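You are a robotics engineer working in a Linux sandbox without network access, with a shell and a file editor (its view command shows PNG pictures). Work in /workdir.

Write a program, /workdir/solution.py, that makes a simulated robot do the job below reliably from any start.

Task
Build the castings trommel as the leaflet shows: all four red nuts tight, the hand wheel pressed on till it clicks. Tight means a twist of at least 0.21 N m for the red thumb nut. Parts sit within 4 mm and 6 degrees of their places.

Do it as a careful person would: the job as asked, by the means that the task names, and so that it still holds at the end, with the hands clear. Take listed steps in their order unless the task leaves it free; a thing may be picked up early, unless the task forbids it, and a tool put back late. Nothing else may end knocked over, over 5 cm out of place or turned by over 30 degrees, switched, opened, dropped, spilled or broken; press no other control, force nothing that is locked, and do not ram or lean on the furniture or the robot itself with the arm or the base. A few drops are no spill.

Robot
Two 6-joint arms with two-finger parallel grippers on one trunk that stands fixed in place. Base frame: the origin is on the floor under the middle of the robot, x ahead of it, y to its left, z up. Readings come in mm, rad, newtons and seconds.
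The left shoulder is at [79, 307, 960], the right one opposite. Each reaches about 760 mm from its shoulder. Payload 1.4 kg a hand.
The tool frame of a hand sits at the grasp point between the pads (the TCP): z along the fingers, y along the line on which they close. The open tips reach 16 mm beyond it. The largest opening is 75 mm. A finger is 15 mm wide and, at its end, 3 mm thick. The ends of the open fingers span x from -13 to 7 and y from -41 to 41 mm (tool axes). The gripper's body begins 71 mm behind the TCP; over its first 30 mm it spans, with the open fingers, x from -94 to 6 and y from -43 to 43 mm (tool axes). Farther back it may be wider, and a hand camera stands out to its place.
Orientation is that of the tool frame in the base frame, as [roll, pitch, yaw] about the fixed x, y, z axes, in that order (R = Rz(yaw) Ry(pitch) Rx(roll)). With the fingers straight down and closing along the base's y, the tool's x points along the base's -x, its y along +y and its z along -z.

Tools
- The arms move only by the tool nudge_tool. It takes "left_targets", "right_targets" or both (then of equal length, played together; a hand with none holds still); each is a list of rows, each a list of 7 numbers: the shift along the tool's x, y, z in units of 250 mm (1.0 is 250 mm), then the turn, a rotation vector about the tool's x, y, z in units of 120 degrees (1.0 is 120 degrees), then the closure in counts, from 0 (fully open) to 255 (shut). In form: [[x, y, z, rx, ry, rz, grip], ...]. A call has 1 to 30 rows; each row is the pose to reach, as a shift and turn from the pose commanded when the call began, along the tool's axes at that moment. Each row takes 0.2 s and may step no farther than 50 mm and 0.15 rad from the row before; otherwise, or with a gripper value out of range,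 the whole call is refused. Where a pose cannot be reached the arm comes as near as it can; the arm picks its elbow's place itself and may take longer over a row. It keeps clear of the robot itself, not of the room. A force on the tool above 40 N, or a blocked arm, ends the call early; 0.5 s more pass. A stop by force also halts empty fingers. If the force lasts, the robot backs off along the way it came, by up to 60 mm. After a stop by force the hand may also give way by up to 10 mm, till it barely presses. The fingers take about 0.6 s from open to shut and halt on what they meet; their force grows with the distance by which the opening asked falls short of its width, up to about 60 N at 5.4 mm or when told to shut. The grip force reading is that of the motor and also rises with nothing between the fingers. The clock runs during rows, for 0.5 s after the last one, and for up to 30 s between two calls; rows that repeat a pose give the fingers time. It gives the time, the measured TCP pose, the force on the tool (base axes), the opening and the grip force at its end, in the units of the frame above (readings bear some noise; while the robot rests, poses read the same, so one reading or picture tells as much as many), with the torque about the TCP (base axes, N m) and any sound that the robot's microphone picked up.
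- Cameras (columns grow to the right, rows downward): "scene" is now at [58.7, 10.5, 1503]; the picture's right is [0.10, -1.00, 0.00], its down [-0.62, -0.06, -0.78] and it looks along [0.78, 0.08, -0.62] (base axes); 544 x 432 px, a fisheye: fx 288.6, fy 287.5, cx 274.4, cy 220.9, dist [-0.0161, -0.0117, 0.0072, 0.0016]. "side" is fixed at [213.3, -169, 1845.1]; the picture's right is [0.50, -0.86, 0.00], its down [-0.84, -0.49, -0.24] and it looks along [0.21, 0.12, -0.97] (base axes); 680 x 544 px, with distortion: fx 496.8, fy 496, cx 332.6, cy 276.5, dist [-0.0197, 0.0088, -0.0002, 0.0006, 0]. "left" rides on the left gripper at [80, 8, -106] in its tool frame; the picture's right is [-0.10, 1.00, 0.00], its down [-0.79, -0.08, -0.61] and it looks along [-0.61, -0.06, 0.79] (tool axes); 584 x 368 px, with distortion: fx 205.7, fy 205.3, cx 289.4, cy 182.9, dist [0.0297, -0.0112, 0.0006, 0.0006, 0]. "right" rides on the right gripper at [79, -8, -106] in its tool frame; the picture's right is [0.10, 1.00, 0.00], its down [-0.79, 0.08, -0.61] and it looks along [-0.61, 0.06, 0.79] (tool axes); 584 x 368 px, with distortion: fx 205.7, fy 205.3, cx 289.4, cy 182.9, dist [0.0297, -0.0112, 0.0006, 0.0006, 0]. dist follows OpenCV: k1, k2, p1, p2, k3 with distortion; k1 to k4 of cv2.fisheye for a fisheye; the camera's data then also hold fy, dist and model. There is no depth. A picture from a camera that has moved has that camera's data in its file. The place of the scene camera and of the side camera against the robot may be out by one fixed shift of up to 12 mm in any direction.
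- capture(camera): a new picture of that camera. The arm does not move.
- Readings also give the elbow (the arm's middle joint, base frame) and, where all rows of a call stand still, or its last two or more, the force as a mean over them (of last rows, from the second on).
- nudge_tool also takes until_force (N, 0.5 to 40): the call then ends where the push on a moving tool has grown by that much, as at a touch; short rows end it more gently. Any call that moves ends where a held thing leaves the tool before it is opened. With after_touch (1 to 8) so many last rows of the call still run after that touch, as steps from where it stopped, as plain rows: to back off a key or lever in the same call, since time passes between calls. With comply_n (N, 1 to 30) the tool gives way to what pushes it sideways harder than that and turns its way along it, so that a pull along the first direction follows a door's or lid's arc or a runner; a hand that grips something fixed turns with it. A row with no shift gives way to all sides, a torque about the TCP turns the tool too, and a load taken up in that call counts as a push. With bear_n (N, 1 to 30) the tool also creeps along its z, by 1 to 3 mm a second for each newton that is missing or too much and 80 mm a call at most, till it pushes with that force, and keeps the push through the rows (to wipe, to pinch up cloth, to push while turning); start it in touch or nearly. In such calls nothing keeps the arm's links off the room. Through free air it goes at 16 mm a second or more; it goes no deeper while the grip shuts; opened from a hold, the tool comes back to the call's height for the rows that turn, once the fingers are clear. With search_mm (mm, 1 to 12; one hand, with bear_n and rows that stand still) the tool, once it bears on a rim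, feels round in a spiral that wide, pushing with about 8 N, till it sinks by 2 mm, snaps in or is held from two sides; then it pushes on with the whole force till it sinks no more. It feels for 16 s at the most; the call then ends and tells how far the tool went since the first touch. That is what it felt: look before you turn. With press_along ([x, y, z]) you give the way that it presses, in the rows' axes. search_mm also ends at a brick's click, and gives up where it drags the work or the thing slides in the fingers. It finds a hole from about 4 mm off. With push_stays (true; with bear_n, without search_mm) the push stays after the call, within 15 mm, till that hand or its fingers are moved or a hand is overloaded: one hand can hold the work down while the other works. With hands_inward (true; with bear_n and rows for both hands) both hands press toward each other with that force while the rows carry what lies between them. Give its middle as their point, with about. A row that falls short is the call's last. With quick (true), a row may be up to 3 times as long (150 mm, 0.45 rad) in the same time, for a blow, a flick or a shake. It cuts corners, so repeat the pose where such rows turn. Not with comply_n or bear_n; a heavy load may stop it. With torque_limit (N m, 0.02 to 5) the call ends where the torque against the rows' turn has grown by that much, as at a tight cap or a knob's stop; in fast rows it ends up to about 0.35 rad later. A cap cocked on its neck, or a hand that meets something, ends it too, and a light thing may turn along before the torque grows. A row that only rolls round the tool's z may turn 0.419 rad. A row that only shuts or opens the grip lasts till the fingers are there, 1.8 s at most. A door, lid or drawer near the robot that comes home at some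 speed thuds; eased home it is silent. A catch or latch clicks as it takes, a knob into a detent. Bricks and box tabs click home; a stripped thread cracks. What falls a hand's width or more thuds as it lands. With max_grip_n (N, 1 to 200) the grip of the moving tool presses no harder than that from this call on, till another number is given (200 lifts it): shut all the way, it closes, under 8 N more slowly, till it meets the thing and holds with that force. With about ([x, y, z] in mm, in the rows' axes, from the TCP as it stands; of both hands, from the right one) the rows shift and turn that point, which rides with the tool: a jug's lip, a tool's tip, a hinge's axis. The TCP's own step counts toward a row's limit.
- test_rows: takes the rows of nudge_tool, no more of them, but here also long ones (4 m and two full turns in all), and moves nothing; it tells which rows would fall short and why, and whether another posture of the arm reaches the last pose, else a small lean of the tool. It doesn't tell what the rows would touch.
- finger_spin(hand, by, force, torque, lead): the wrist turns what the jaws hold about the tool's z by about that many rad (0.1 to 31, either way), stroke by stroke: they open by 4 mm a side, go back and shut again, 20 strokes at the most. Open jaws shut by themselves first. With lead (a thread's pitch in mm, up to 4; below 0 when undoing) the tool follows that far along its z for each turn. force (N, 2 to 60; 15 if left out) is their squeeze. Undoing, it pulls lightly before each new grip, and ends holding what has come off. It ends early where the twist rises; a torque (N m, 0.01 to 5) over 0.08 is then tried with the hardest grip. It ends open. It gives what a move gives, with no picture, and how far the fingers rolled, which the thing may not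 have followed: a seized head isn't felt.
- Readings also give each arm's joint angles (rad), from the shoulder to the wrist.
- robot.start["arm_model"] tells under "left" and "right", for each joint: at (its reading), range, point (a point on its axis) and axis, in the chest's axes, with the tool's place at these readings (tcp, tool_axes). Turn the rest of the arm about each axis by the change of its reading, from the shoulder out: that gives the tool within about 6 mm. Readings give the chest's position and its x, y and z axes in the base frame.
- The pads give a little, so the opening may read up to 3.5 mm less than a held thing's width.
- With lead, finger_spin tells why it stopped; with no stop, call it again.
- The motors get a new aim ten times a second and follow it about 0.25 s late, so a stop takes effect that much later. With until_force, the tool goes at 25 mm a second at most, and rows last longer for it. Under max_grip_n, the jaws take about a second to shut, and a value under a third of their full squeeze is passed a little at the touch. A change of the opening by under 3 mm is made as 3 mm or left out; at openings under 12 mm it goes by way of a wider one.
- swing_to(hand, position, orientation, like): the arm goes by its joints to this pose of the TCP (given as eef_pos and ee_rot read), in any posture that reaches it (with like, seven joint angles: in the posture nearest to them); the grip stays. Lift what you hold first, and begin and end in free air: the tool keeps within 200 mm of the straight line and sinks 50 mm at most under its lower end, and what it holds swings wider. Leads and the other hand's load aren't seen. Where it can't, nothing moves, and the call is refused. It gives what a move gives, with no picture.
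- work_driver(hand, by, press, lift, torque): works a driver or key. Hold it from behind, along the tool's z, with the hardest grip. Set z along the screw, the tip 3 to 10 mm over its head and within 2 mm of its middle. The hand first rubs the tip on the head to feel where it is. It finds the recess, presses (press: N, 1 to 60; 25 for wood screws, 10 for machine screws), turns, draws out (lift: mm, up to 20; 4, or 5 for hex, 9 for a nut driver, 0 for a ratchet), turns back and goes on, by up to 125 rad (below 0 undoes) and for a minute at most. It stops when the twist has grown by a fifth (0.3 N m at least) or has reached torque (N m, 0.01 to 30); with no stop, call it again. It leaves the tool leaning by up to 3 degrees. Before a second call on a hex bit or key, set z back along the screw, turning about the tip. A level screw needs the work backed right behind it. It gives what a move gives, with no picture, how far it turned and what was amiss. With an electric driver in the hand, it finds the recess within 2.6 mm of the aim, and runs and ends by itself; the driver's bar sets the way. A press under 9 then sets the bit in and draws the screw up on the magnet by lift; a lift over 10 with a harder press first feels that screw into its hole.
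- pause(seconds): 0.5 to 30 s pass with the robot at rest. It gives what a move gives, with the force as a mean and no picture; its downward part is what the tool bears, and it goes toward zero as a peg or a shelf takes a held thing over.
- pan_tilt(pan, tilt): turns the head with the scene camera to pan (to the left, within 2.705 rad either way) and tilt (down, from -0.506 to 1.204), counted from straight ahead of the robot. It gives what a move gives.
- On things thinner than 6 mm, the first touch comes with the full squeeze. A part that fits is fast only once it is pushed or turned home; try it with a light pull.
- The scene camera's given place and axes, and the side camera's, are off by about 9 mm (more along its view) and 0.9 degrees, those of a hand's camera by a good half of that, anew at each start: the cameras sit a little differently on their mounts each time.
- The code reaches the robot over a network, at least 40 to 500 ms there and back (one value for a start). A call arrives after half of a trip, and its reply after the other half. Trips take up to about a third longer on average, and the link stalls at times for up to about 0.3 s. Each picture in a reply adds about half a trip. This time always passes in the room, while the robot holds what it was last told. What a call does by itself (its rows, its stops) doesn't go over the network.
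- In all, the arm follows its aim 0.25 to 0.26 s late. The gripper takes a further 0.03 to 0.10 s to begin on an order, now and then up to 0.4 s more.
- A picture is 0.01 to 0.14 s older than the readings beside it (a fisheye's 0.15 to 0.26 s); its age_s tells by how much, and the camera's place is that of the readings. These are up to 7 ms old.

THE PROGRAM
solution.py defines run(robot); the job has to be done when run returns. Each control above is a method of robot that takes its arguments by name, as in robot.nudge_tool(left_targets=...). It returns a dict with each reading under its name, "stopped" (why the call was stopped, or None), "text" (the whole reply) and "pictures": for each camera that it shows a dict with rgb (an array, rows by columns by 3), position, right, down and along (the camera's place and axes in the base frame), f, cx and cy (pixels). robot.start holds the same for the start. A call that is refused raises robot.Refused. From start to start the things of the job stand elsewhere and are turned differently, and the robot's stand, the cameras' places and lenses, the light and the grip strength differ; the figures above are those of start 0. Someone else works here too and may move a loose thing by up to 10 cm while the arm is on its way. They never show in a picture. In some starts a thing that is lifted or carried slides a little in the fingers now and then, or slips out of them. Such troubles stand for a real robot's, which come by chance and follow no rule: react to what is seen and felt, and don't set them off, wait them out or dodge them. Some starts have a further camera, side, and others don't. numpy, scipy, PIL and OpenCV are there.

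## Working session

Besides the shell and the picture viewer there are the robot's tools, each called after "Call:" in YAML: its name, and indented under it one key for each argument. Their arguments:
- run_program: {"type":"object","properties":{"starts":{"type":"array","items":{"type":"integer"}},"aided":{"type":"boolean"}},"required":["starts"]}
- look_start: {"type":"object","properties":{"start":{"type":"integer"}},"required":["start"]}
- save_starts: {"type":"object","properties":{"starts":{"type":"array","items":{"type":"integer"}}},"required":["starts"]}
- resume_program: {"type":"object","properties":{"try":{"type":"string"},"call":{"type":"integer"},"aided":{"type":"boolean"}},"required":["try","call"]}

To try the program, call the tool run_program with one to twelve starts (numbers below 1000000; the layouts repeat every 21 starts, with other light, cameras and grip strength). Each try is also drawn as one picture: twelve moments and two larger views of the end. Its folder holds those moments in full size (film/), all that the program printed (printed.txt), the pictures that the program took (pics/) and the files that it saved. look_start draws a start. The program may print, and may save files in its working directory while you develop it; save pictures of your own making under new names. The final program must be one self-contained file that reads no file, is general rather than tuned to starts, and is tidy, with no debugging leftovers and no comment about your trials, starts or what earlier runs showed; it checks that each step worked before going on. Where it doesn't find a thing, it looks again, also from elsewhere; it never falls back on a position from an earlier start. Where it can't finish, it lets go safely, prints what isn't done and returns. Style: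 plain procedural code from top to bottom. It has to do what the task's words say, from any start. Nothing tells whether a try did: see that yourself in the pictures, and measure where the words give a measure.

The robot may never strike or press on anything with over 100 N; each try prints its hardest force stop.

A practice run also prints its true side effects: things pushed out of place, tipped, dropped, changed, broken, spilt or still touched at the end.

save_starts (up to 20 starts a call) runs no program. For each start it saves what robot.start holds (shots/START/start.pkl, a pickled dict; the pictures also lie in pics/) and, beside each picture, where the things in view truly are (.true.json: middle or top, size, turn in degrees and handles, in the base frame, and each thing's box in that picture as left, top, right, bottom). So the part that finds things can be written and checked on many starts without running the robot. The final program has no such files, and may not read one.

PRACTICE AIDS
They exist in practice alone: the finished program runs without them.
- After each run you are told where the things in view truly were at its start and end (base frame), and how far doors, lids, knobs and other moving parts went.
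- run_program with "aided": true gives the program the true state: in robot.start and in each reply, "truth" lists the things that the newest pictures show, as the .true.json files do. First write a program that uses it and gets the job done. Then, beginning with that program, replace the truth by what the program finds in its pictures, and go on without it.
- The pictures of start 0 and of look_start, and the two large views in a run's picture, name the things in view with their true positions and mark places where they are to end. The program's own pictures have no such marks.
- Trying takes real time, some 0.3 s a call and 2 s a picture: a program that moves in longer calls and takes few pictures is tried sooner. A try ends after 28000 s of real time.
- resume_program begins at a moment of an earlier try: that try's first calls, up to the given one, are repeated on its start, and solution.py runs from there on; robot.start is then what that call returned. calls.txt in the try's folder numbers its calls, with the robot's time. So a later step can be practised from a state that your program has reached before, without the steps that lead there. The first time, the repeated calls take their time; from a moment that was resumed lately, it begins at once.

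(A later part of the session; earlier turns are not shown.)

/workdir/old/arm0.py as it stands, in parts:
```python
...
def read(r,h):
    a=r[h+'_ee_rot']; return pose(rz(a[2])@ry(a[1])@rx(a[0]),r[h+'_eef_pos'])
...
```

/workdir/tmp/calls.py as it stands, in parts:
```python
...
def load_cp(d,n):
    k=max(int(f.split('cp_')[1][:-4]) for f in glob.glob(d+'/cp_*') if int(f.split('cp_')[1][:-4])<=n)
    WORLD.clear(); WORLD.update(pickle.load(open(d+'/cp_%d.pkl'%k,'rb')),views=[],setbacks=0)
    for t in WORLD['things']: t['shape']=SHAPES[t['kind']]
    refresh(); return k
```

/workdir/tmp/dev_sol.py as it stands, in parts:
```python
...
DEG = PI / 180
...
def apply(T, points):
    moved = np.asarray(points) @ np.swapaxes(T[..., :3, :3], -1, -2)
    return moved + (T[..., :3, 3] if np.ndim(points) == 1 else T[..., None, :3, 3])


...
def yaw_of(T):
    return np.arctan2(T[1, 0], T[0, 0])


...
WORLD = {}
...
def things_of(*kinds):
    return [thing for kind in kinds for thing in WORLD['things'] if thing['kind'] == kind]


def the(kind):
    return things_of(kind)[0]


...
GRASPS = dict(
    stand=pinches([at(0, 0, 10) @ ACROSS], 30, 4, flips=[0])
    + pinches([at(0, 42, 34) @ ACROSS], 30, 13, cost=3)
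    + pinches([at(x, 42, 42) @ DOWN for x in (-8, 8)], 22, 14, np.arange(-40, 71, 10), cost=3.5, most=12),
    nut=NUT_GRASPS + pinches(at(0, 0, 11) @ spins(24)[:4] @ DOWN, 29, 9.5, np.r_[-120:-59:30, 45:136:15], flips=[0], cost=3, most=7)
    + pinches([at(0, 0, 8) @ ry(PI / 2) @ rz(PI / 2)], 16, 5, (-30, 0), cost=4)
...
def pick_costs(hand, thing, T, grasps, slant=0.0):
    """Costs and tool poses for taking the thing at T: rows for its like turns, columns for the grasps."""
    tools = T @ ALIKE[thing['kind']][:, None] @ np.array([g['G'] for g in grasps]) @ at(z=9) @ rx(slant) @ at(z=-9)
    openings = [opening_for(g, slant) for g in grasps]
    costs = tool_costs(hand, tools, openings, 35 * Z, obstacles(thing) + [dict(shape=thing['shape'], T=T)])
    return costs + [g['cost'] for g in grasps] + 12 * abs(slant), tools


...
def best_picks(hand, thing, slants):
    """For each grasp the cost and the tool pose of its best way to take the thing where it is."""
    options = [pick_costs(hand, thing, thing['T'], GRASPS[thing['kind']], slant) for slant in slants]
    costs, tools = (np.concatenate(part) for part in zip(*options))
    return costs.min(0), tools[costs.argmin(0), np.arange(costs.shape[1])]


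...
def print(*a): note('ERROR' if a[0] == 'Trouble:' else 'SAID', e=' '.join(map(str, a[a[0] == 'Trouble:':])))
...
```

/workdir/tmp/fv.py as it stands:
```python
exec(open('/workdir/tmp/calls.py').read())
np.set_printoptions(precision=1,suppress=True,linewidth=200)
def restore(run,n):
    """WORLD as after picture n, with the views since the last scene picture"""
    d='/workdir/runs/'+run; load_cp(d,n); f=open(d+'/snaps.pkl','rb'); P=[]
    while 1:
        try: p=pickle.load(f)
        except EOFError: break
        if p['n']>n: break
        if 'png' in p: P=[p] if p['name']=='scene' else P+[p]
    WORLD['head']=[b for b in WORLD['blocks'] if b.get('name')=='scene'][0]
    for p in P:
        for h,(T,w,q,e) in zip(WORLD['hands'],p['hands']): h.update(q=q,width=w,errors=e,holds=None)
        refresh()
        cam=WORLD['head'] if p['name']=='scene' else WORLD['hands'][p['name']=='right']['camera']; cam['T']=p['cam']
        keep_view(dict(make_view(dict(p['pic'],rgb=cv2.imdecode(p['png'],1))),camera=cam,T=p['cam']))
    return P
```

```bash
cd /workdir && cat src/f_find.py src/g_move.py
```

```text
# ---------------------------------------------------------------- finding a thing anywhere on the table

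HUES = ('grey', 'wood', 'beech', 'yellow', 'orange', 'red', 'green', 'blue')
RANDOM = np.random.default_rng(0)
GROUND = dict(T=np.eye(4), on=None)


def table_front():
    return the('table')['T'][0, 3]


def ground_under(points):
    height = np.full(np.shape(points)[:-1], TABLE)
    for thing in things_of(*LANDMARKS):
        if thing['found']:
            half, top = ((152, 92), 14) if thing['kind'] == 'bed' else ((142, 170), BOARD)
            height[(np.abs(apply(inv(thing['T']), points)[..., :2]) < half).all(-1)] = TABLE + top
    return height


def hue_of(chroma):
    misses = []
    for name in HUES:
        c = np.float32(PAINTS[name][1:])
        share = np.clip(chroma @ c / (c @ c), *((0.8, 1.3) if name in ('wood', 'beech') else (0.6, 2)))
        misses.append(norm(chroma - share[..., None] * c))
    return np.argmin(misses, 0).astype(np.uint8)


def blot(view, mask, things):
    for thing in things:
        points = apply(thing['T'], thing['shape']['corners'])
        if apply(inv(view['T']), points)[:, 2].min() > 5:
            cv2.fillConvexPoly(mask, cv2.convexHull(pixels(view, points).clip(-3000, 3000).astype(np.int32)), 0)
    return mask


def keep_view(view):
    """Keeps the view for later searches, with the hue of each pixel and the pixels that the hand leaves free."""
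    camera, tone = view['camera'], tones(view['rgb'])
    view.update(T=camera['T'], slopes={}, from_bed=inv(the('bed')['T']) @ camera['T'])
    view['free'] = blot(view, np.ones(tone.shape[:2], np.uint8), [t for t in scene_of(camera) if t.get('mask')])
    view['free'][230:] *= not camera['hand']
    spots = np.mgrid[250:600:8, -450:600:8, TABLE + 5:TABLE + 6].reshape(3, -1).T
    uv = pixels(view, spots)
    u, v = uv[in_picture(view, uv)].astype(int).T
    chroma = tone[v, u, 1:][view['free'][v, u] > 0]
    chroma, white = np.r_[chroma, chroma - PAINTS['wood'][1:]], np.array([0.08, 0.13])
    for width in (0.06, 0.04, 0.02):
        weight = np.exp(-0.5 * (norm(chroma - white) / width) ** 2)
        white = (weight @ chroma + white) / (weight.sum() + 1)
    view['hue'] = hue_of(tone[..., 1:] - np.float32(white))
    WORLD['views'] = WORLD['views'][:1] + WORLD['views'][1:][-9:] + [view]


def clues(view):
    """Maps of where the view is unexplained, dark or rich in edges, and of the edges' directions at three blurs."""
    tone = cv2.GaussianBlur(tones(view['rgb']), (0, 0), 0.7)
    du, dv = cv2.Sobel(tone, -1, 1, 0), cv2.Sobel(tone, -1, 0, 1)
    grain = np.stack([(du * du - dv * dv).sum(-1), 2 * (du * dv).sum(-1)], -1) / ((du * du + dv * dv).sum(-1)[..., None] + 0.55 ** 2)
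    lines = np.zeros_like(grain)
    for thing in things_of('table', *LANDMARKS):
        if thing['found']:
            edge = outline(view, thing, [thing], 3000)
            for uv, (a, b) in zip(edge['uv'], edge['normal']):
                ends = np.rint([uv + (4 * b, -4 * a), uv - (4 * b, -4 * a)]).astype(int).tolist()
                cv2.line(lines, *ends, (a * a - b * b, 2 * a * b), 6)
    grain *= 1 - 0.95 * np.clip((unit(grain) * lines).sum(-1, keepdims=True), 0, 1) ** 2
    free = cv2.erode(blot(view, view['free'].copy(), [t for t in known() if t['kind'] == 'leaflet']), np.ones((9, 9), np.uint8))
    free = blot(view, free, [t for t in known() if t['kind'] not in LANDMARKS + ('table',)])
    free = cv2.erode(free, np.ones((3, 3), np.uint8), borderValue=0).astype(np.float32)
    around = cv2.GaussianBlur(tone[..., 0] * free, (0, 0), 25) / (cv2.GaussianBlur(free, (0, 0), 25) + 1e-6)
    grains = [cv2.GaussianBlur(grain * free[..., None], (0, 0), blur) for blur in (1.8, 1.2, 0.6)]
    return dict(view=view, free=free, dark=np.clip((around - tone[..., 0]) * 2, 0, 1),
                grains=[1.3 * g / (norm(g)[..., None] + 0.6) for g in grains],
                busy=np.clip(7 * cv2.GaussianBlur(norm(grain) ** 2 * free, (0, 0), 2.5 if view['fisheye'] else 4), 0, 1))


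def likeness(clue, paint):
    hue, hues = hue_of(np.float32(paint[1:])), clue['view']['hue']
    like = (hues == hue).astype(np.float32)
    if paint[0] < -1:
        like = np.maximum(0.4 * like * clue['busy'], clue['dark'] * (hues <= 1))
    elif hue == 0:
        like = like * np.sqrt(clue['busy']) * (1 - clue['dark']) if paint[0] > 0 else (like + np.float32(0.8) * (hues == 1)) * clue['busy']
    return cv2.GaussianBlur(like, (0, 0), 1.2)


def pattern(shape, rest):
    """The thing as it rests on the ground about its middle, with edge and face points that mostly show from above."""
    rng = np.random.default_rng(0)
    T = at(*-apply(rest, shape['centre'])[:2], -apply(rest, shape['points'])[:, 2].min()) @ rest
    thing, shown, spots = dict(shape=shape, T=T), np.zeros(len(shape['points'])), []
    points = apply(T, shape['points'])
    for eye in apply(rz(np.arange(6) * PI / 3 + 0.3), (500, 0, 800)):
        to_eye = apply(inv(T), eye) - shape['points']
        on = np.flatnonzero(shape['sharp'] | ((to_eye * shape['n1']).sum(1) * (to_eye * shape['n2']).sum(1) < 0))
        shown[on] += cast([thing], eye, unit(points[on] - eye))[0] > norm(points[on] - eye) - 0.8
        rays = unit(centre_of(thing) + rng.uniform(-1, 1, (300, 3)) * shape['radius'] - eye)
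        depth, owner, paint = cast([thing], eye, rays)
        spots.append(np.c_[eye + depth[:, None] * rays, paint][owner == 0])
    shown *= 1 + (np.abs(points[:, :2]).max(1) > 140)
    some, spots = rng.choice(len(points), 90, replace=False, p=shown ** 2 / (shown ** 2).sum()), rng.permutation(np.concatenate(spots))[:45]
    paints, which = np.unique(spots[:, 3:], axis=0, return_inverse=True)
    return dict(T=T, foot=rng.permutation(points[points[:, 2] < 1.5])[:30], points=points[some],
                ahead=apply(T, shape['points'] + shape['along'])[some], spots=spots[:, :3], paints=paints, which=which.ravel())


def rested(tries, foot):
    """The poses of a thing with this foot at each x, y and yaw: level, or leaning on the edge of a board."""
    T = at(*tries[:, :2].T, TABLE) @ rz(tries[:, 2])
    T[:, 2, 3] = ground_under(T[:, :3, 3])
    for board in things_of(*BOARDS):
        if board['found'] and norm(foot).max() < 140:
            middle, points = apply(inv(board['T']), T[:, :3, 3]), apply(inv(board['T']) @ T, foot)
            axis = (np.abs(middle[:, :2]) - (142, 170)).argmax(1)
            out = np.eye(3)[axis] * np.sign(middle)
            far = (points * out[:, None]).sum(-1).max(1)
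            leans = (T[:, 2, 3] == TABLE) & (np.abs(points[..., :2]) < (141, 169)).all(-1).any(1)
            slope = leans * BOARD / np.maximum(far - np.where(axis, 170, 142), 20)
            T[:, :3, :3] = Rotation.from_rotvec(np.cross(Z, out @ board['T'][:3, :3].T) * slope[:, None]).as_matrix() @ T[:, :3, :3]
            T[:, 2, 3] += slope * (far - (middle * out).sum(1))
    return T


def rate(poses, form, maps, level, edges, spots):
    """How well the colours and edges in all the views bear out each pose."""
    sums = np.zeros((4, len(poses)))
    for clue, likes in maps:
        view = clue['view']
        size = view['focal'][0] / norm(poses[:, :3, 3] - view['T'][:3, 3])
        seen = np.flatnonzero(in_picture(view, pixels(view, poses[:, :3, 3]), -10) & (view['fisheye'] | (size > 0.33)))
        for k in np.array_split(seen, len(seen) // 1000 + 1)[:len(seen)]:
            uv, weight = pixels(view, apply(poses[k], form['spots'][:spots])), np.minimum(size[k], 1)
            free = sample(clue['free'], uv)
            like = sum(sample(image, uv) * (form['which'][:spots] == n) for n, image in enumerate(likes))
            sums[:2, k] += weight * [(like * free).mean(1), free.mean(1)]
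            if edges:
                uv = pixels(view, apply(poses[k], form['points'][:edges]))
                a, b = np.moveaxis(pixels(view, apply(poses[k], form['ahead'][:edges])) - uv, -1, 0)
                grain, free = sample(clue['grains'][level], uv), sample(clue['free'], uv)
                agree = (grain[..., 0] * (b * b - a * a) - grain[..., 1] * 2 * a * b) / (a * a + b * b + 1e-3)
                sums[2:, k] += weight * [(agree * free).mean(1), free.mean(1)]
    return sums[0] / (sums[1] + 0.1) * (sums[2] / (sums[3] + 0.1) + 0.1)


def candidates(kind, rest, all_clues, near, within, count=4):
    """The likeliest poses of such a thing, within some x, y and yaw of a place, with their rates."""
    form, period = pattern(SHAPES[kind], rest), PERIODS.get(kind, 2 * PI) if abs(rest[2, 2]) > 0.99 else 2 * PI
    maps, size = [(clue, [likeness(clue, paint) for paint in form['paints']]) for clue in all_clues], SHAPES[kind]['radius']
    tries = near + RANDOM.uniform(-1, 1, (int(within[0] * within[1] / 12) + 300, 3)) * within
    many = min(5000 if kind in ('stand', 'hopper', 'white_pan') else 2000, 3 * len(tries))
    for number, spots, jitter in ((3 * many, 12, 1.5), (many, 24, 4 / size)):
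        colour = rate(rested(tries, form['foot'][:1]), form, maps, 0, 0, spots) ** 4 * (tries[:, 0] > table_front()) + 1e-12
        tries = tries[RANDOM.choice(len(tries), number, p=colour / colour.sum())]
        tries += RANDOM.normal(size=(number, 3)) * [4, 4, jitter * within[2] / PI]
    for level, keep, width in ((0, many // 100 + 10, 1), (0, 16, 0.6), (1, 9, 0.4), (2, 6, 0.2), (2, count, 0)):
        poses = rested(tries, form['foot'])
        score, best = rate(poses, form, maps, level, *((45, 20) if width == 1 else (90, 45))), []
        for _ in range(keep):
            best.append((score.max(), score.argmax()))
            apart = wrap(tries - tries[score.argmax()], np.array([1e5, 1e5, period]))
            score[norm(apart * [1, 1, 0.6 * size]) < 8 + size / 8] -= 1
        tries = tries[[k for _, k in best]]
        tries = np.r_[tries, (tries + RANDOM.normal(size=(35, keep, 3)) * [4, 4, 7 / size] * (1 + size / 150) * width).reshape(-1, 3)]
    return [(score, poses[k] @ form['T']) for score, k in best]


def examine(shape, T, C, views):
    """Refines a pose in the three views that show it best. Returns the pose, its covariance and how well it fits."""
    def worth(view):
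        uv = pixels(view, apply(T, shape['points'][::7]))
        return (sample(view['free'], uv[None])[0] * in_picture(view, uv)).mean() * view['focal'][0] / norm(view['T'][:3, 3] - T[:3, 3])
    scores = []
    for view in sorted(views, key=worth)[:-4:-1]:
        thing = dict(shape=shape, T=T)
        fit = match(view, [thing], known() + [thing], centre_of(thing), C + spread(1, 1, 1, 0.5, 0.5, 0.5), count=2, most=200)
        gain = C @ inv(np.eye(6) + fit['info'] @ (C + spread(1, 1, 1, 1, 1, 1)))
        T, C = twist(gain @ fit['pull'], fit['centre']) @ T, C - gain @ fit['info'] @ C
        scores.append((fit['score'], worth(view) + 1e-6))
    return T, (C + C.T) / 2, np.average([s for s, _ in scores], weights=[w for _, w in scores])


def level_out(thing):
    """A thing that stands about upright on one level stands exactly so."""
    T, points = thing['T'], thing['shape']['points']
    foot = apply(T, points[points[:, 2] < 0.1])
    heights = ground_under(np.concatenate([foot + 4 * way for way in (X, -X, Y, -Y)]))
    if np.ptp(heights) == 0 and T[2, 2] > np.cos(6 * DEG + 2 / thing['shape']['radius']) and abs(T[2, 3] - heights[0]) < 4:
        info = np.diag([0.3, 0.3 * DEG, 0.3 * DEG] ** np.full(3, -2.0))
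        learn(sway(thing, T[:3, 3])[2:5], info, info @ np.r_[heights[0] - T[2, 3], np.cross(T[:3, 2], Z)[:2]], np.zeros((3, 3)))


def overlaps(thing, T):
    others = [other for other in obstacles(thing)[:-1] if other['shape']['radius'] < 150]
    return thing['shape']['radius'] < 150 and (gaps(apply(T, skin_of(thing)), 0.0, others) < -0.5).mean() > 0.08


def hub_first(T, views):
    """A lying drum looks nearly the same either way round. Returns the pose with its blue hub at the end where that shows."""
    poses, hub, votes = [T, T @ at(z=180) @ rx(PI)], RANDOM.uniform((-7, -7, 182), (7, 7, 191), (60, 3)), [0, 0]
    for view in views:
        for k in (0, 1):
            points, eye = apply(poses[k], hub), view['T'][:3, 3]
            uv, instead = pixels(view, points), cast([dict(the('drum'), T=poses[1 - k])], eye, unit(points - eye))[2]
            u, v = uv[in_picture(view, uv) & (norm(instead - PAINTS['blue']) > 0.01)].round().astype(int).T
            votes[k] += (view['hue'][v, u] == HUES.index('blue')).sum()
    note('hub', votes=np.array(votes))
    return poses[np.argmax(votes)]


def fits_of(thing, rest, all_clues, near, within, least):
    """The likely (fit, pose, covariance) about a place for the thing resting in this way, as far as they could fit better than least."""
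    shape, found, fits = thing['shape'], candidates(thing['kind'], rest, all_clues, near, within), []
    C = spread(2.5, 2.5, 2, 4, 4, 4) if shape['radius'] < 150 else spread(4, 4, 0.1, 0.05, 0.05, 2)
    for score, T in found:
        if score > 0.6 * found[0][0] and score > 2.5 * least ** 2 and not overlaps(thing, T):
            T, left, fit = examine(shape, T, C, [clue['view'] for clue in all_clues])
            fits.append((np.sqrt(score) * fit, T, left + C / 4))
            thing['results'].append((np.sqrt(score) * fit, score, fit, rest[2, 2], T))
    return fits


def redness(nut, T, all_clues):
    """From 0 to 1, how well the red in the views has the extent that a nut at this pose would give it."""
    points = apply(T, nut['shape']['centre']) + np.random.default_rng(0).uniform(-19, 19, (1500, 3))
    sums = np.full(2, 1e-6)
    for clue in all_clues:
        view, eye = clue['view'], clue['view']['T'][:3, 3]
        uv = pixels(view, points)
        due = norm(cast([dict(nut, T=T)], eye, unit(points - eye))[2] - PAINTS['red']) < 0.01
        seen = sample(np.float32(view['hue'] == HUES.index('red')), uv[None])[0]
        weight = sample(clue['free'], uv[None])[0] * in_picture(view, uv) * (view['focal'][0] / norm(points - eye)) ** 3
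        sums += [np.minimum(due, seen) @ weight, np.maximum(due, seen) @ weight]
    return sums[0] / sums[1]


def find(thing, all_clues, near, within, least=0.16):
    """Searches the views for the thing, upright first and then lying. Tells whether it was found."""
    kind, shape, views = thing['kind'], thing['shape'], [clue['view'] for clue in all_clues]
    thing['found'], best, rests = False, (least, None, None), [np.eye(4)] + OTHER_RESTS.get(kind, [])
    thing['results'] = []
    for rest in rests + rests[:1]:
        if best[0] < 0.21:
            handicap = 0.04 * (best[1] is not None and best[1][2, 2] > 0.9 > rest[2, 2])
            fits = [(fit - handicap, T, C) for fit, T, C in fits_of(thing, rest, all_clues, near, within, best[0])]
            best = max([best] + fits, key=lambda option: option[0])
    if best[1] is not None and kind in ('nut', 'wheel'):
        # These look much the same however they lie, so all the ways are compared.
        near, within = apply(best[1], shape['centre']) * [1, 1, 0], (shape['radius'] / 2, shape['radius'] / 2, PI)
< truncated lines 253-293 >
...if not board['found']:
            find(board, all_clues, (table_front() + 240, the('bed')['T'][1, 3] + 320 * side, -PI / 2), (65, 180, 0.12), 0.07)


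# ---------------------------------------------------------------- keeping clear

FINGER_BALLS = np.array([(x, r, z, r) for z, x0, r, n in ((14.5, -8, 1.5, 3), (9, -12, 1.8, 4), (3, -16, 2.2, 4), (-4, -21, 2.6, 4),
                                                         (-12, -28, 3.3, 5), (-21, -37, 4.7, 5), (-32, -50, 7, 5), (-44, -70, 10, 5))
                         for x in np.linspace(x0 + r, 7.5 - r, n)] + [(x, 12, -60, 14) for x in np.linspace(-86, -4, 5)])
HAND_BALLS = np.array([(x, y, -80, 19) for x in np.linspace(-84, -9, 4) for y in (-28, 0, 28)]
                      + [(-44, 0, -120, 35), (-44, 0, -165, 35), (15, 0, -117, 14), (38, 0, -117, 14), (60, 0, -117, 15), (87, 0, -116, 23)])
LINK_BALLS = [(4, (-65, 0, 0), 40), (3, (-45, 0, 35), 40), (3, (0, 0, 0), 48), (2, (-60, 0, 180), 38), (2, (-60, 0, 110), 38),
              (2, (-20, 0, 20), 65), (1, (0, 0, 170), 42), (1, (0, 0, 90), 42), (1, (0, 0, 0), 62)]
RADII = np.r_[FINGER_BALLS[:, 3], FINGER_BALLS[:, 3], HAND_BALLS[:, 3], [r for _, _, r in LINK_BALLS]]
ROOM = dict(T=np.eye(4), shape=make_shape([('grey', box(-120, 180, -435, 435, 796, 868)), ('grey', box(-90, 45, -80, 80, 0, 1500)),
                                           ('grey', rod(76, 860, 965, at(60, 300))), ('grey', rod(76, 860, 965, at(60, -300))),
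                                           ('grey', box(0, 1200, 800, 900, 0, 1500)), ('grey', box(0, 1200, -900, -720, 0, 1500))], 500))


def gaps(points, radii, things, far=40.0):
    """For each ball its distance from the nearest of the things, up to far."""
    flat, radii = points.reshape(-1, 3).astype(np.float32), np.broadcast_to(radii, points.shape[:-1]).ravel()
    gap, low, high = np.full(len(flat), far), flat.min(0, initial=1e4), flat.max(0, initial=-1e4)
    for thing in things:
        shape, centre, r = thing['shape'], centre_of(thing), radii + thing.get('berth', 0)
        if norm(np.clip(centre, low, high) - centre) < shape['radius'] + far + 65:
            local = apply(inv(thing['T']).astype(np.float32), flat)
            x, y, z = (np.abs(local - np.float32(shape['centre'])) - np.float32(shape['half'])).T
            near = np.flatnonzero(np.maximum(np.maximum(x, y), z) - r < gap)
            for k in np.array_split(near, len(near) // 4000 + 1)[:len(near)]:
                d = np.maximum.reduceat(local[k] @ np.float32(shape['planes'][:, :3].T) - np.float32(shape['walls']), shape['first'], 1)
                gap[k] = np.minimum(gap[k], np.maximum(d[:, 0::2], -d[:, 1::2]).min(1) - r[k])
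    return gap.reshape(points.shape[:-1])


def balls_of(hand, q, opening):
    """The centres of balls that fill the fingers, the hand and the arm, for each row of joint angles."""
    base, tool = frame_errors(hand)
    frames = links(hand, q + joint_errors(q) @ hand['errors'][6:16])
    T, finger = base @ frames[-1] @ tool, FINGER_BALLS[:, :3] + np.multiply.outer(opening, Y)[..., None, :] / 2
    arm = np.stack([apply(base @ frames[k], p) for k, p, _ in LINK_BALLS], 1)
    return np.concatenate([apply(T, finger), apply(T, finger * [1, -1, 1]), apply(T, HAND_BALLS[:, :3]), arm], 1)


def obstacles(*but):
    return [thing for thing in known() if not thing['hand'] and not any(thing is other for other in but)] + [ROOM]


def is_tall(thing):
    return thing['kind'] in ('drum', 'hopper') and not thing['on'] and thing['T'][2, 2] > 0.9


def skin_of(thing):
    points = thing['shape']['points']
    return points[::len(points) // 150 + 1]


def clearance(hand, q, opening, things, carried=None, alone=False):
    """For each row of joint angles, how far the arm and what it carries stay from things, itself and the other arm."""
    balls = balls_of(hand, q, opening)
    gap, big = gaps(balls[:, :-3], RADII[:-3], things).min(1), np.r_[1, 41, np.flatnonzero(RADII > 9)]
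    pairs = [(big[:-9], balls[:, -3:], RADII[-3:])]
    if not alone:
        other = other_hand(hand)
        pairs.append((big, balls_of(other, other['q'][None], other['width'])[:, big], RADII[big]))
    for mine, theirs, radii in pairs:
        gap = np.minimum(gap, (norm(balls[:, mine, None] - theirs[:, None]) - RADII[mine, None] - radii).min((1, 2)))
    if carried:
        skin = apply(true_pose(hand, q) @ carried['local'], skin_of(carried))
        gap = np.minimum(gap, gaps(skin, 0.0, things).min(1))
        gap = np.minimum(gap, (norm(skin[:, ::5, None] - balls[:, None, -6:]) - RADII[-6:]).min((1, 2)))
    return gap


def other_hand(hand):
    return WORLD['hands'][hand is WORLD['hands'][0]]


def joint_room(q):
    """How far the joints are from their limits, and the elbow from being straight."""
    return np.minimum(np.minimum(q - LOWEST, HIGHEST - q).min(-1), 0.5 * (q[..., 2] - ELBOW_BEND - 0.25))


# ---------------------------------------------------------------- moving

SHUT = 0.0
PARKED = np.array([0.35, -0.3, 1.5, 1.2, 0, 0])
BACKLASH = np.array([5, 9, 9, 8, 5, 5]) / 1000
STIFFNESS = np.array([80, 80, 80, 10, 10, 10]) * 1000.0
DRUM_WEIGHT = 1.5


def call(name, **arguments):
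    reply = getattr(WORLD['robot'], name)(**arguments)
    if 't' in reply:
        note_readings(reply)
    WORLD['clicks'] += any(line.startswith('heard') and ('click' in line or 'snap' in line) for line in reply['text'].split('\n'))
    return reply


def play(moves, **options):
    """Plays (hand, poses, openings) together, one row for each pose. Tells whether all the rows ran."""
    count = max(len(poses) for _, poses, _ in moves)
    for first in range(0, count, 30):
        targets = {}
        for hand, poses, openings in moves:
            k = np.arange(first, min(first + 30, count)).clip(0, len(poses) - 1)
            steps, openings = inv(hand['aim']) @ np.asarray(poses)[k], np.broadcast_to(openings, len(poses))[k]
            turns = Rotation.from_matrix(steps[:, :3, :3]).as_rotvec() / (120 * DEG)
            targets[hand['name'] + '_targets'] = np.c_[steps[:, :3, 3] / 250, turns, np.clip(255 - 3.4 * openings, 0, 255)].tolist()
            hand.update(aim=poses[k[-1]], opening=openings[-1])
        reply = call('nudge_tool', **targets, **options)
        if reply['stopped'] or 'out of reach' in reply['text']:
            for hand, _, _ in moves:
                hand['aim'] = plain_pose(hand, hand['q'])
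            return False
    return True


def rows_to(start, poses, stride=45.0, turn=0.14):
    """The poses, with more put between them where they lie over a stride or a turn apart."""
    rows = []
    for A, B in zip([start] + list(poses), poses):
        d = twist_of(B @ inv(A), A[:3, 3])
        count = int(max(norm(d[:3]) / stride, norm(d[3:]) / turn)) + 1
        rows += [between(A, B, (k + 1) / count) for k in range(count)]
    return rows


def aimed(hand, q):
    """The joint angles to command for these: within their limits, and bearing the drum's weight if the hand holds it."""
    thing = hand['holds']
    if thing and thing['kind'] == 'drum':
        heights = apply(plain_pose(hand, q[..., None, :] + np.eye(7, 6) / 1000) @ thing['local'], thing['shape']['centre'])[..., 2]
        q = q + DRUM_WEIGHT * 1000 * (heights[..., :6] - heights[..., 6:]) / STIFFNESS
    return np.clip(q, LOWEST + [0, 0, 0.3, 0, 0, 0], HIGHEST)


def follow(hand, q, opening=None, stride=45.0):
    rows = rows_to(hand['aim'], plain_pose(hand, aimed(hand, q)), stride)
    done, thing = play([(hand, rows, hand['opening'] if opening is None else opening)]), hand['holds']
    if thing and not done:
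        set_fingers(hand, SHUT)
    if thing and hand['width'] < min(0.5 * hand['grip'], 4):
        suppose(thing, thing['T'], spread(20, 20, 20, 20, 20, 20), GROUND)
        thing['found'], hand['holds'] = False, None
        raise RuntimeError('the ' + thing['kind'] + ' slipped out of the fingers')
    return done


def together(hands, goals, stride=0.03):
    """Takes the aims of the arms evenly to these joint angles."""
    ends = np.array([(plain_joints(hand, hand['aim']), aimed(hand, q)) for hand, q in zip(hands, goals)])
    count = int(np.abs(np.diff(ends, axis=1)).max() / stride) + 2
    return play([(hand, rows_to(hand['aim'], plain_pose(hand, np.linspace(*pair, count + 1)[1:])), hand['opening'])
                 for hand, pair in zip(hands, ends)])


def ease(hands):
    """Lets the arms stop pressing."""
    for _ in range(3):
        if max(np.abs((plain_joints(hand, hand['aim']) - aimed(hand, hand['q'])) / BACKLASH).max() for hand in hands) > 3:
            together(hands, [hand['q'] for hand in hands], 0.05)


def set_fingers(hand, opening, **options):
    play([(hand, [hand['aim']] * 2, opening)], **options)


def spaced(hand, corners, stride, eased=False):
    """Joint angles along a broken line, about a stride apart for the hand."""
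    dense = np.concatenate([np.linspace(a, b, 12) for a, b in zip(corners, corners[1:])])
    poses = plain_pose(hand, dense)
    turns = norm(np.diff(poses[:, :3, :3], axis=0).reshape(-1, 9)) / 2 ** 0.5
    way = np.r_[0, np.cumsum(np.maximum(norm(np.diff(poses[:, :3, 3], axis=0)), 320 * turns) + 1e-6)]
    steps = np.ones(int(way[-1] / stride) + 1)
    marks = np.cumsum(np.r_[0.35, 0.7, steps[2:], 0.65, 0.3, 0.1] if eased else np.r_[0, steps])
    return np.stack([np.interp(marks / marks[-1] * way[-1], way, column) for column in dense.T], 1)


def detours(hand, ends):
    """Pairs of joint angles by which to go between these ends: none, then lifted ever higher and drawn in, then by chance."""
    lift, draw, tools = np.array([0, -1, 0, 1, 0, 0]) / 430, np.array([0, -0.5, 1, -0.5, 0, 0]), true_pose(hand, ends)
    rises = np.maximum(np.subtract.outer((0, 860, 920, 980, 1050, 1130), tools[:, 2, 3]), 25)[..., None]
    lifted = np.stack([joints_for(hand, shifted(tools, rises * Z)), ends + rises * lift, ends + rises * lift + 0.5 * draw], 1)
    rises, draws = np.moveaxis(RANDOM.uniform((0, -0.3), (340, 1), (50, 2, 1, 2)), -1, 0)
    chance = ends + rises * lift + draws * draw + RANDOM.normal(size=(50, 2, 6)) * 0.15
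    pairs = np.r_[[ends], lifted.reshape(-1, 2, 6), chance[plain_pose(hand, chance)[..., 2, 3].max(1).argsort()]]
    if hand['holds']:
        pairs = np.r_[pairs, joints_for(hand, shifted(tools, RANDOM.uniform((-40, -40, 30), (90, 40, 170), (80, 2, 3))))]
    return np.clip(pairs, LOWEST + [0.02, 0.02, 0.5, 0.02, 0.02, 0.02], HIGHEST - 0.02)


def exposure(hand, corners):
    """A cost for the height of a way and, with a thing in the hand, for its length and for passing near the table's edge."""
    thing, heights = hand['holds'], plain_pose(hand, corners)[:, 2, 3]
    cost = (heights.max() - max(*heights[::3], 1050)).clip(0) / 30
    if thing:
        x, _, z = (apply(true_pose(hand, spaced(hand, corners, 42)) @ thing['local'], thing['shape']['centre']) - (table_front(), 0, TABLE)).T
        cost += (0.03 + z / 2000 + 2 / (1 + np.exp(x / (8 + 0.15 * np.abs(z))))).sum()
    return cost


def route(hand, goal, opening):
    """Rows of joint angles along a clear way to the goal, closer together where the way is narrow or the load heavy."""
    things, best = [dict(thing, berth=10 * is_tall(thing)) for thing in obstacles()[:-1]] + [ROOM], (np.inf, None, None)
    ways = [np.r_[[hand['q']], pair, [goal]] for pair in detours(hand, np.array([hand['q'], goal]))]
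    for cost, corners in sorted(((exposure(hand, corners), corners) for corners in ways), key=lambda option: option[0]):
        if cost > best[0] - 0.3:
            break
        q = spaced(hand, corners, 16)
        gap, count = clearance(hand, q, opening, things, hand['holds']), np.arange(len(q))
        due = np.minimum(np.minimum(gap[0] + 3 * count, gap[-1] + 3 * count[::-1]) - 1, 24)
        lacking = max((due - gap).max() - 1, 0)
        if gap.min() > min(gap[0], gap[-1], 8) - 2:
            best = min(best, (cost + lacking, lacking, corners), key=lambda option: option[0])
    _, lacking, corners = best
    if corners is None:
        raise RuntimeError('no clear way for the ' + hand['name'] + ' arm')
    note('route', short=-lacking, top=true_pose(hand, corners)[:, 2, 3].max()) if hand['holds'] or lacking else 0
    return spaced(hand, corners, 22 if lacking or hand['holds'] is the('drum') else 42, eased=True)


def travel(hand, goal, opening=None):
    """Takes the arm to these joint angles along a clear way."""
    opening = hand['opening'] if opening is None else opening
    for _ in range(3):
        if follow(hand, np.r_[route(hand, goal, max(opening, hand['width'] * bool(hand['holds']))), [goal]], opening):
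            return
    raise RuntimeError('the ' + hand['name'] + ' arm was stopped on its way')


def parking(hand):
    return PARKED * [hand['side'], 1, 1, 1, 1, 1]


def is_parked(hand):
    return np.abs(hand['q'] - parking(hand)).max() < 0.1


def park(hand):
    if not is_parked(hand):
        travel(hand, parking(hand))


def shifted(T, by):
    return at(*np.moveaxis(by, -1, 0)) @ T


def approach(hand, T, back, short=0.0, stride=9.0, force=None):
    """Brings the tool in a straight line, against back and as long as that, to T, each joint coming from one side so that its lag is known.
    Where it is to stop short of T, in free air, it learns from that how far the tool hangs off its aim. Tells whether it got there."""
    count = int(norm(back) / stride) + 2
    left = np.r_[1, 1, np.linspace(1, 0, count + 1)[:-1], 0.5 / count, 0.15 / count, 0]
    line = joints_for(hand, shifted(T, np.outer(left + short / norm(back), back)))
    lag = BACKLASH * np.sign(joints_for(hand, T) - joints_for(hand, shifted(T, 4 * unit(back))) + 1e-9)
    q = line + np.outer(np.r_[-1.5, -1.5, 0.5, np.ones(len(line) - 3)], lag)
    if force is not None:
        q = np.r_[q, q[-1] + np.outer([0.3, 0.7, 1], force @ jacobian(hand, q[-1])[:3] / STIFFNESS)]
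    done = follow(hand, q, stride=20)
    if done and short:
        miss = plain_pose(hand, hand['q']) @ inv(plain_pose(hand, line[-1]))
        note('hang', by=(miss @ hand['aim'] - hand['aim'])[:3, 3], turn=norm(logr(miss)) / DEG)
        if norm((miss @ hand['aim'] - hand['aim'])[:3, 3]) > 30:
            return False
        hand['aim'] = miss @ hand['aim'] if norm(logr(miss)) > 2 * DEG else pose(hand['aim'], (miss @ hand['aim'])[:3, 3])
    return done


def leading(hand, poses, force=np.zeros(3)):
    """Joint angles to command, so that the tool goes through the poses against the joints' friction and presses with the force."""
    q = joints_for(hand, np.array(poses))
    lag = np.clip(8 * np.diff(q, axis=0, prepend=[hand['q']]), -BACKLASH, BACKLASH)
    return q + lag + np.array([force @ jacobian(hand, row)[:3] for row in q]) / STIFFNESS


def glide(hand, T, stride=10.0, force=np.zeros(3)):
    """Moves the tool in a straight line from where it is to T."""
    return follow(hand, leading(hand, rows_to(hand['T'], [between(hand['T'], T, 0.06), T], stride), force))
```

```bash
cd /workdir && export OMP_NUM_THREADS=1 OPENBLAS_NUM_THREADS=1; sed -n 250,294p src/f_find.py; cat tmp/calls.py | head -30; cat devb.sh; cat > tmp/u1.py <<'E'
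exec(open('/workdir/tmp/fv.py').read())
def note(tag,**k): print(tag,k)
for n in (109,221):
    load_cp('/workdir/runs/021_start1185',n)
    for t in things_of('stand','left_board','hopper','drum'):
        print(t['kind'],t['found'],bool(t['on']),t['T'][:3,3],yaw_of(t['T'])/DEG,t['T'][2,2])
    s=[t for t in things_of('stand') if t['T'][1,3]>500][0]; s['found']=True
    print('in board',apply(inv(the('left_board')['T'])@s['T'],np.array([(x,y,0) for x in (-15,15) for y in (-58,58)])))
    hand=WORLD['hands'][0]
    for sl in (0,0.2,-0.2,0.4,-0.4):
        c,tools=pick_costs(hand,s,s['T'],GRASPS['stand'],sl); print(sl,c.min(0))
    for k in ('hopper','drum','left_board'):
        the(k)['found']=False
        print('without',k,best_picks(hand,s,[0])[0])
        the(k)['found']=True
E
./devb.sh; python3 tmp/u1.py
```

```text
    if best[1] is not None and kind in ('nut', 'wheel'):
        # These look much the same however they lie, so all the ways are compared.
        near, within = apply(best[1], shape['centre']) * [1, 1, 0], (shape['radius'] / 2, shape['radius'] / 2, PI)
        fits = [fit for rest in rests for fit in fits_of(thing, rest, all_clues, near, within, 0.7 * best[0])]
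        thing['red'] = [(f[0], redness(thing, f[1], all_clues), f[1][:3, 2]) for f in [best] + fits]
        best = max([best] + fits, key=lambda option: option[0] * (redness(thing, option[1], all_clues) ** 3 if kind == 'nut' else 1))
    for view in views:
        view['slopes'] = {}
    if best[1] is not None:
        suppose(thing, hub_first(best[1], views) if kind == 'drum' and best[1][2, 2] < 0.5 else best[1], best[2], GROUND)
        if kind not in LANDMARKS + ('leaflet', 'roller'):
            level_out(thing)
        for clue in all_clues:
            blot(clue['view'], clue['free'], [thing] * (kind not in LANDMARKS))
    return thing['found']


def find_table(view):
    """The table's front edge is the strongest step from dark to bright along the rows ahead of the robot."""
    spots = np.mgrid[140:400:2, -400:500:20, TABLE:TABLE + 1][..., 0].transpose(1, 2, 0)
    rows = tones(sample(view['rgb'], pixels(view, spots)))[..., 0]
    suppose(the('table'), at(spots[2 + np.median(rows[4:] - rows[:-4], 1).argmax(), 0, 0], 0, TABLE), spread(25, 0.1, 0.1, 0.01, 0.01, 3), GROUND)


def fit_at(thing, T, views=None):
    """How well these views, or all that are kept, bear out that the thing is about here."""
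    found, thing['found'] = thing['found'], False
    fit = examine(thing['shape'], T, spread(3, 3, 0.5, 0.1, 0.1, 2), views or WORLD['views'])[2]
    thing['found'] = found
    return fit


def tell_ends_apart():
    """The bed's outline is the same either way round. Takes it to lie the way that its ribs and rods fit."""
    bed = the('bed')
    fits = [fit_at(bed, bed['T'] @ rz(turn)) for turn in (0, PI)]
    note('ends', fits=100 * np.array(fits))
    if fits[1] > fits[0]:
        suppose(bed, bed['T'] @ rz(PI), spread(3, 3, 0.1, 0.05, 0.05, 2), bed)


def find_boards(all_clues):
    for board, side in zip(things_of(*BOARDS), (1, -1)):
        if not board['found']:
            find(board, all_clues, (table_front() + 240, the('bed')['T'][1, 3] + 320 * side, -PI / 2), (65, 180, 0.12), 0.07)
exec(open('/workdir/load.py').read())
import re,glob,os
def calls_of(d):
    if os.path.exists(d+'/calls.pkl'): return pickle.load(open(d+'/calls.pkl','rb'))
    f=open(d+'/snaps.pkl','rb'); C={}
    while 1:
        try: p=pickle.load(f)
        except EOFError: break
        p.pop('png',None); C[p['n']]=p
    pickle.dump(C,open(d+'/calls.pkl','wb')); return C
def hands_of(d): return pickle.load(open(sorted(glob.glob(d+'/cp_*'))[0],'rb'))['hands']
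def true_aims(C,H):
    """integrates the rows: C[n]['cmd'][i] = list of commanded poses"""
    def meas(r,n): return pose(Rotation.from_euler('xyz',r[n+'_ee_rot']).as_matrix(),r[n+'_eef_pos'])
    cur=[None,None]
    for n in sorted(C):
        p=C[n]
        if 'call' not in p: continue
        p['cmd']=[None,None]
        for i,nm in enumerate(('left','right')):
            if nm+'_targets' in p['k']:
                P=np.array([pose(rotv(np.array(r[3:6])*120*DEG),np.array(r[:3])*250) for r in p['k'][nm+'_targets']])
                if cur[i] is None: cur[i]=p['aim'][i]@inv(P[-1])
                p['cmd'][i]=cur[i]@P; cur[i]=p['cmd'][i][-1]
                if p['r']['stopped'] or 'out of reach' in p['r']['text']: cur[i]=plain_pose(H[i],p['q'][i]); p['reset']=True
def load_cp(d,n):
    k=max(int(f.split('cp_')[1][:-4]) for f in glob.glob(d+'/cp_*') if int(f.split('cp_')[1][:-4])<=n)
    WORLD.clear(); WORLD.update(pickle.load(open(d+'/cp_%d.pkl'%k,'rb')),views=[],setbacks=0)
    for t in WORLD['things']: t['shape']=SHAPES[t['kind']]
    refresh(); return k
#!/bin/bash
cd /workdir; cat src/[a-z]_*.py dev/harness.py dev/x5.py > tmp/dev_sol.py; python3 -m py_compile tmp/dev_sol.py
stand True False [697.8 803.1 740. ] -40.36040952631961 0.9999996008457841
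stand True False [358.9 328.9 749. ] 58.44808336428169 0.999999992523652
left_board True False [461.5 365.9 740. ] -90.15031901314164 0.9999999904972907
hopper True False [308.1 456.6 748.9] -171.4491293418886 0.999999825567185
drum True False [573.5 482.8 748.8] 11.968673941981047 0.9999856532223055
in board [[-403.3  186.2    0. ]
 [-491.8  261.1    0.1]
 [-383.9  209.1    0. ]
 [-472.5  284.     0. ]]
0 [inf inf inf inf inf inf inf inf inf inf inf inf inf inf inf inf inf inf inf inf inf inf inf inf inf inf inf inf inf inf inf inf inf inf inf inf inf inf inf inf inf inf inf inf inf inf inf inf inf
 inf inf inf inf inf inf inf inf inf inf inf inf inf inf inf inf inf inf inf inf inf inf inf inf inf inf inf inf inf]
0.2 [inf inf inf inf inf inf inf inf inf inf inf inf inf inf inf inf inf inf inf inf inf inf inf inf inf inf inf inf inf inf inf inf inf inf inf inf inf inf inf inf inf inf inf inf inf inf inf inf inf
 inf inf inf inf inf inf inf inf inf inf inf inf inf inf inf inf inf inf inf inf inf inf inf inf inf inf inf inf inf]
-0.2 [inf inf inf inf inf inf inf inf inf inf inf inf inf inf inf inf inf inf inf inf inf inf inf inf inf inf inf inf inf inf inf inf inf inf inf inf inf inf inf inf inf inf inf inf inf inf inf inf inf
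 inf inf inf inf inf inf inf inf inf inf inf inf inf inf inf inf inf inf inf inf inf inf inf inf inf inf inf inf inf]
0.4 [inf inf inf inf inf inf inf inf inf inf inf inf inf inf inf inf inf inf inf inf inf inf inf inf inf inf inf inf inf inf inf inf inf inf inf inf inf inf inf inf inf inf inf inf inf inf inf inf inf
 inf inf inf inf inf inf inf inf inf inf inf inf inf inf inf inf inf inf inf inf inf inf inf inf inf inf inf inf inf]
-0.4 [inf inf inf inf inf inf inf inf inf inf inf inf inf inf inf inf inf inf inf inf inf inf inf inf inf inf inf inf inf inf inf inf inf inf inf inf inf inf inf inf inf inf inf inf inf inf inf inf inf
 inf inf inf inf inf inf inf inf inf inf inf inf inf inf inf inf inf inf inf inf inf inf inf inf inf inf inf inf inf]
without hopper [inf inf inf inf inf inf inf inf inf inf inf inf inf inf inf inf inf inf inf inf inf inf inf inf inf inf inf inf inf inf inf inf inf inf inf inf inf inf inf inf inf inf inf inf inf inf inf inf inf
 inf inf inf inf inf inf inf inf inf inf inf inf inf inf inf inf inf inf inf inf inf inf inf inf inf inf inf inf inf]
without drum [inf inf inf inf inf inf inf inf inf inf inf inf inf inf inf inf inf inf inf inf inf inf inf inf inf inf inf inf inf inf inf inf inf inf inf inf inf inf inf inf inf inf inf inf inf inf inf inf inf
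 inf inf inf inf inf inf inf inf inf inf inf inf inf inf inf inf inf inf inf inf inf inf inf inf inf inf inf inf inf]
without left_board [inf inf inf inf inf inf inf inf inf inf inf inf inf inf inf inf inf inf inf inf inf inf inf inf inf inf inf inf inf inf inf inf inf inf inf inf inf inf inf inf inf inf inf inf inf inf inf inf inf
 inf inf inf inf inf inf inf inf inf inf inf inf inf inf inf inf inf inf inf inf inf inf inf inf inf inf inf inf inf]
stand False False [668.8 786.8 740. ] 124.07683592052898 0.9999996896958312
stand True True [433.1 138.  754.9] 88.03491104627768 0.9999900398073028
left_board True False [462.1 365.8 740. ] -90.22687262462546 0.999999555087095
hopper True False [308.1 456.6 748.9] -171.4491293418886 0.999999825567185
drum True False [573.5 482.8 748.8] 11.968673941981047 0.9999856532223055
in board [[-442.1  261.4   -0.1]
 [-376.7  165.6   -0.1]
 [-466.8  244.5   -0.2]
 [-401.5  148.7   -0.1]]
0 [inf inf inf inf inf inf inf inf inf inf inf inf inf inf inf inf inf inf inf inf inf inf inf inf inf inf inf inf inf inf inf inf inf inf inf inf inf inf inf inf inf inf inf inf inf inf inf inf inf
 inf inf inf inf inf inf inf inf inf inf inf inf inf inf inf inf inf inf inf inf inf inf inf inf inf inf inf inf inf]
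0.2 [inf inf inf inf inf inf inf inf inf inf inf inf inf inf inf inf inf inf inf inf inf inf inf inf inf inf inf inf inf inf inf inf inf inf inf inf inf inf inf inf inf inf inf inf inf inf inf inf inf
 inf inf inf inf inf inf inf inf inf inf inf inf inf inf inf inf inf inf inf inf inf inf inf inf inf inf inf inf inf]
-0.2 [inf inf inf inf inf inf inf inf inf inf inf inf inf inf inf inf inf inf inf inf inf inf inf inf inf inf inf inf inf inf inf inf inf inf inf inf inf inf inf inf inf inf inf inf inf inf inf inf inf
 inf inf inf inf inf inf inf inf inf inf inf inf inf inf inf inf inf inf inf inf inf inf inf inf inf inf inf inf inf]
0.4 [inf inf inf inf inf inf inf inf inf inf inf inf inf inf inf inf inf inf inf inf inf inf inf inf inf inf inf inf inf inf inf inf inf inf inf inf inf inf inf inf inf inf inf inf inf inf inf inf inf
 inf inf inf inf inf inf inf inf inf inf inf inf inf inf inf inf inf inf inf inf inf inf inf inf inf inf inf inf inf]
-0.4 [inf inf inf inf inf inf inf inf inf inf inf inf inf inf inf inf inf inf inf inf inf inf inf inf inf inf inf inf inf inf inf inf inf inf inf inf inf inf inf inf inf inf inf inf inf inf inf inf inf
 inf inf inf inf inf inf inf inf inf inf inf inf inf inf inf inf inf inf inf inf inf inf inf inf inf inf inf inf inf]
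without hopper [inf inf inf inf inf inf inf inf inf inf inf inf inf inf inf inf inf inf inf inf inf inf inf inf inf inf inf inf inf inf inf inf inf inf inf inf inf inf inf inf inf inf inf inf inf inf inf inf inf
 inf inf inf inf inf inf inf inf inf inf inf inf inf inf inf inf inf inf inf inf inf inf inf inf inf inf inf inf inf]
without drum [inf inf inf inf inf inf inf inf inf inf inf inf inf inf inf inf inf inf inf inf inf inf inf inf inf inf inf inf inf inf inf inf inf inf inf inf inf inf inf inf inf inf inf inf inf inf inf inf inf
 inf inf inf inf inf inf inf inf inf inf inf inf inf inf inf inf inf inf inf inf inf inf inf inf inf inf inf inf inf]
without left_board [inf inf inf inf inf inf inf inf inf inf inf inf inf inf inf inf inf inf inf inf inf inf inf inf inf inf inf inf inf inf inf inf inf inf inf inf inf inf inf inf inf inf inf inf inf inf inf inf inf
 inf inf inf inf inf inf inf inf inf inf inf inf inf inf inf inf inf inf inf inf inf inf inf inf inf inf inf inf inf]
```

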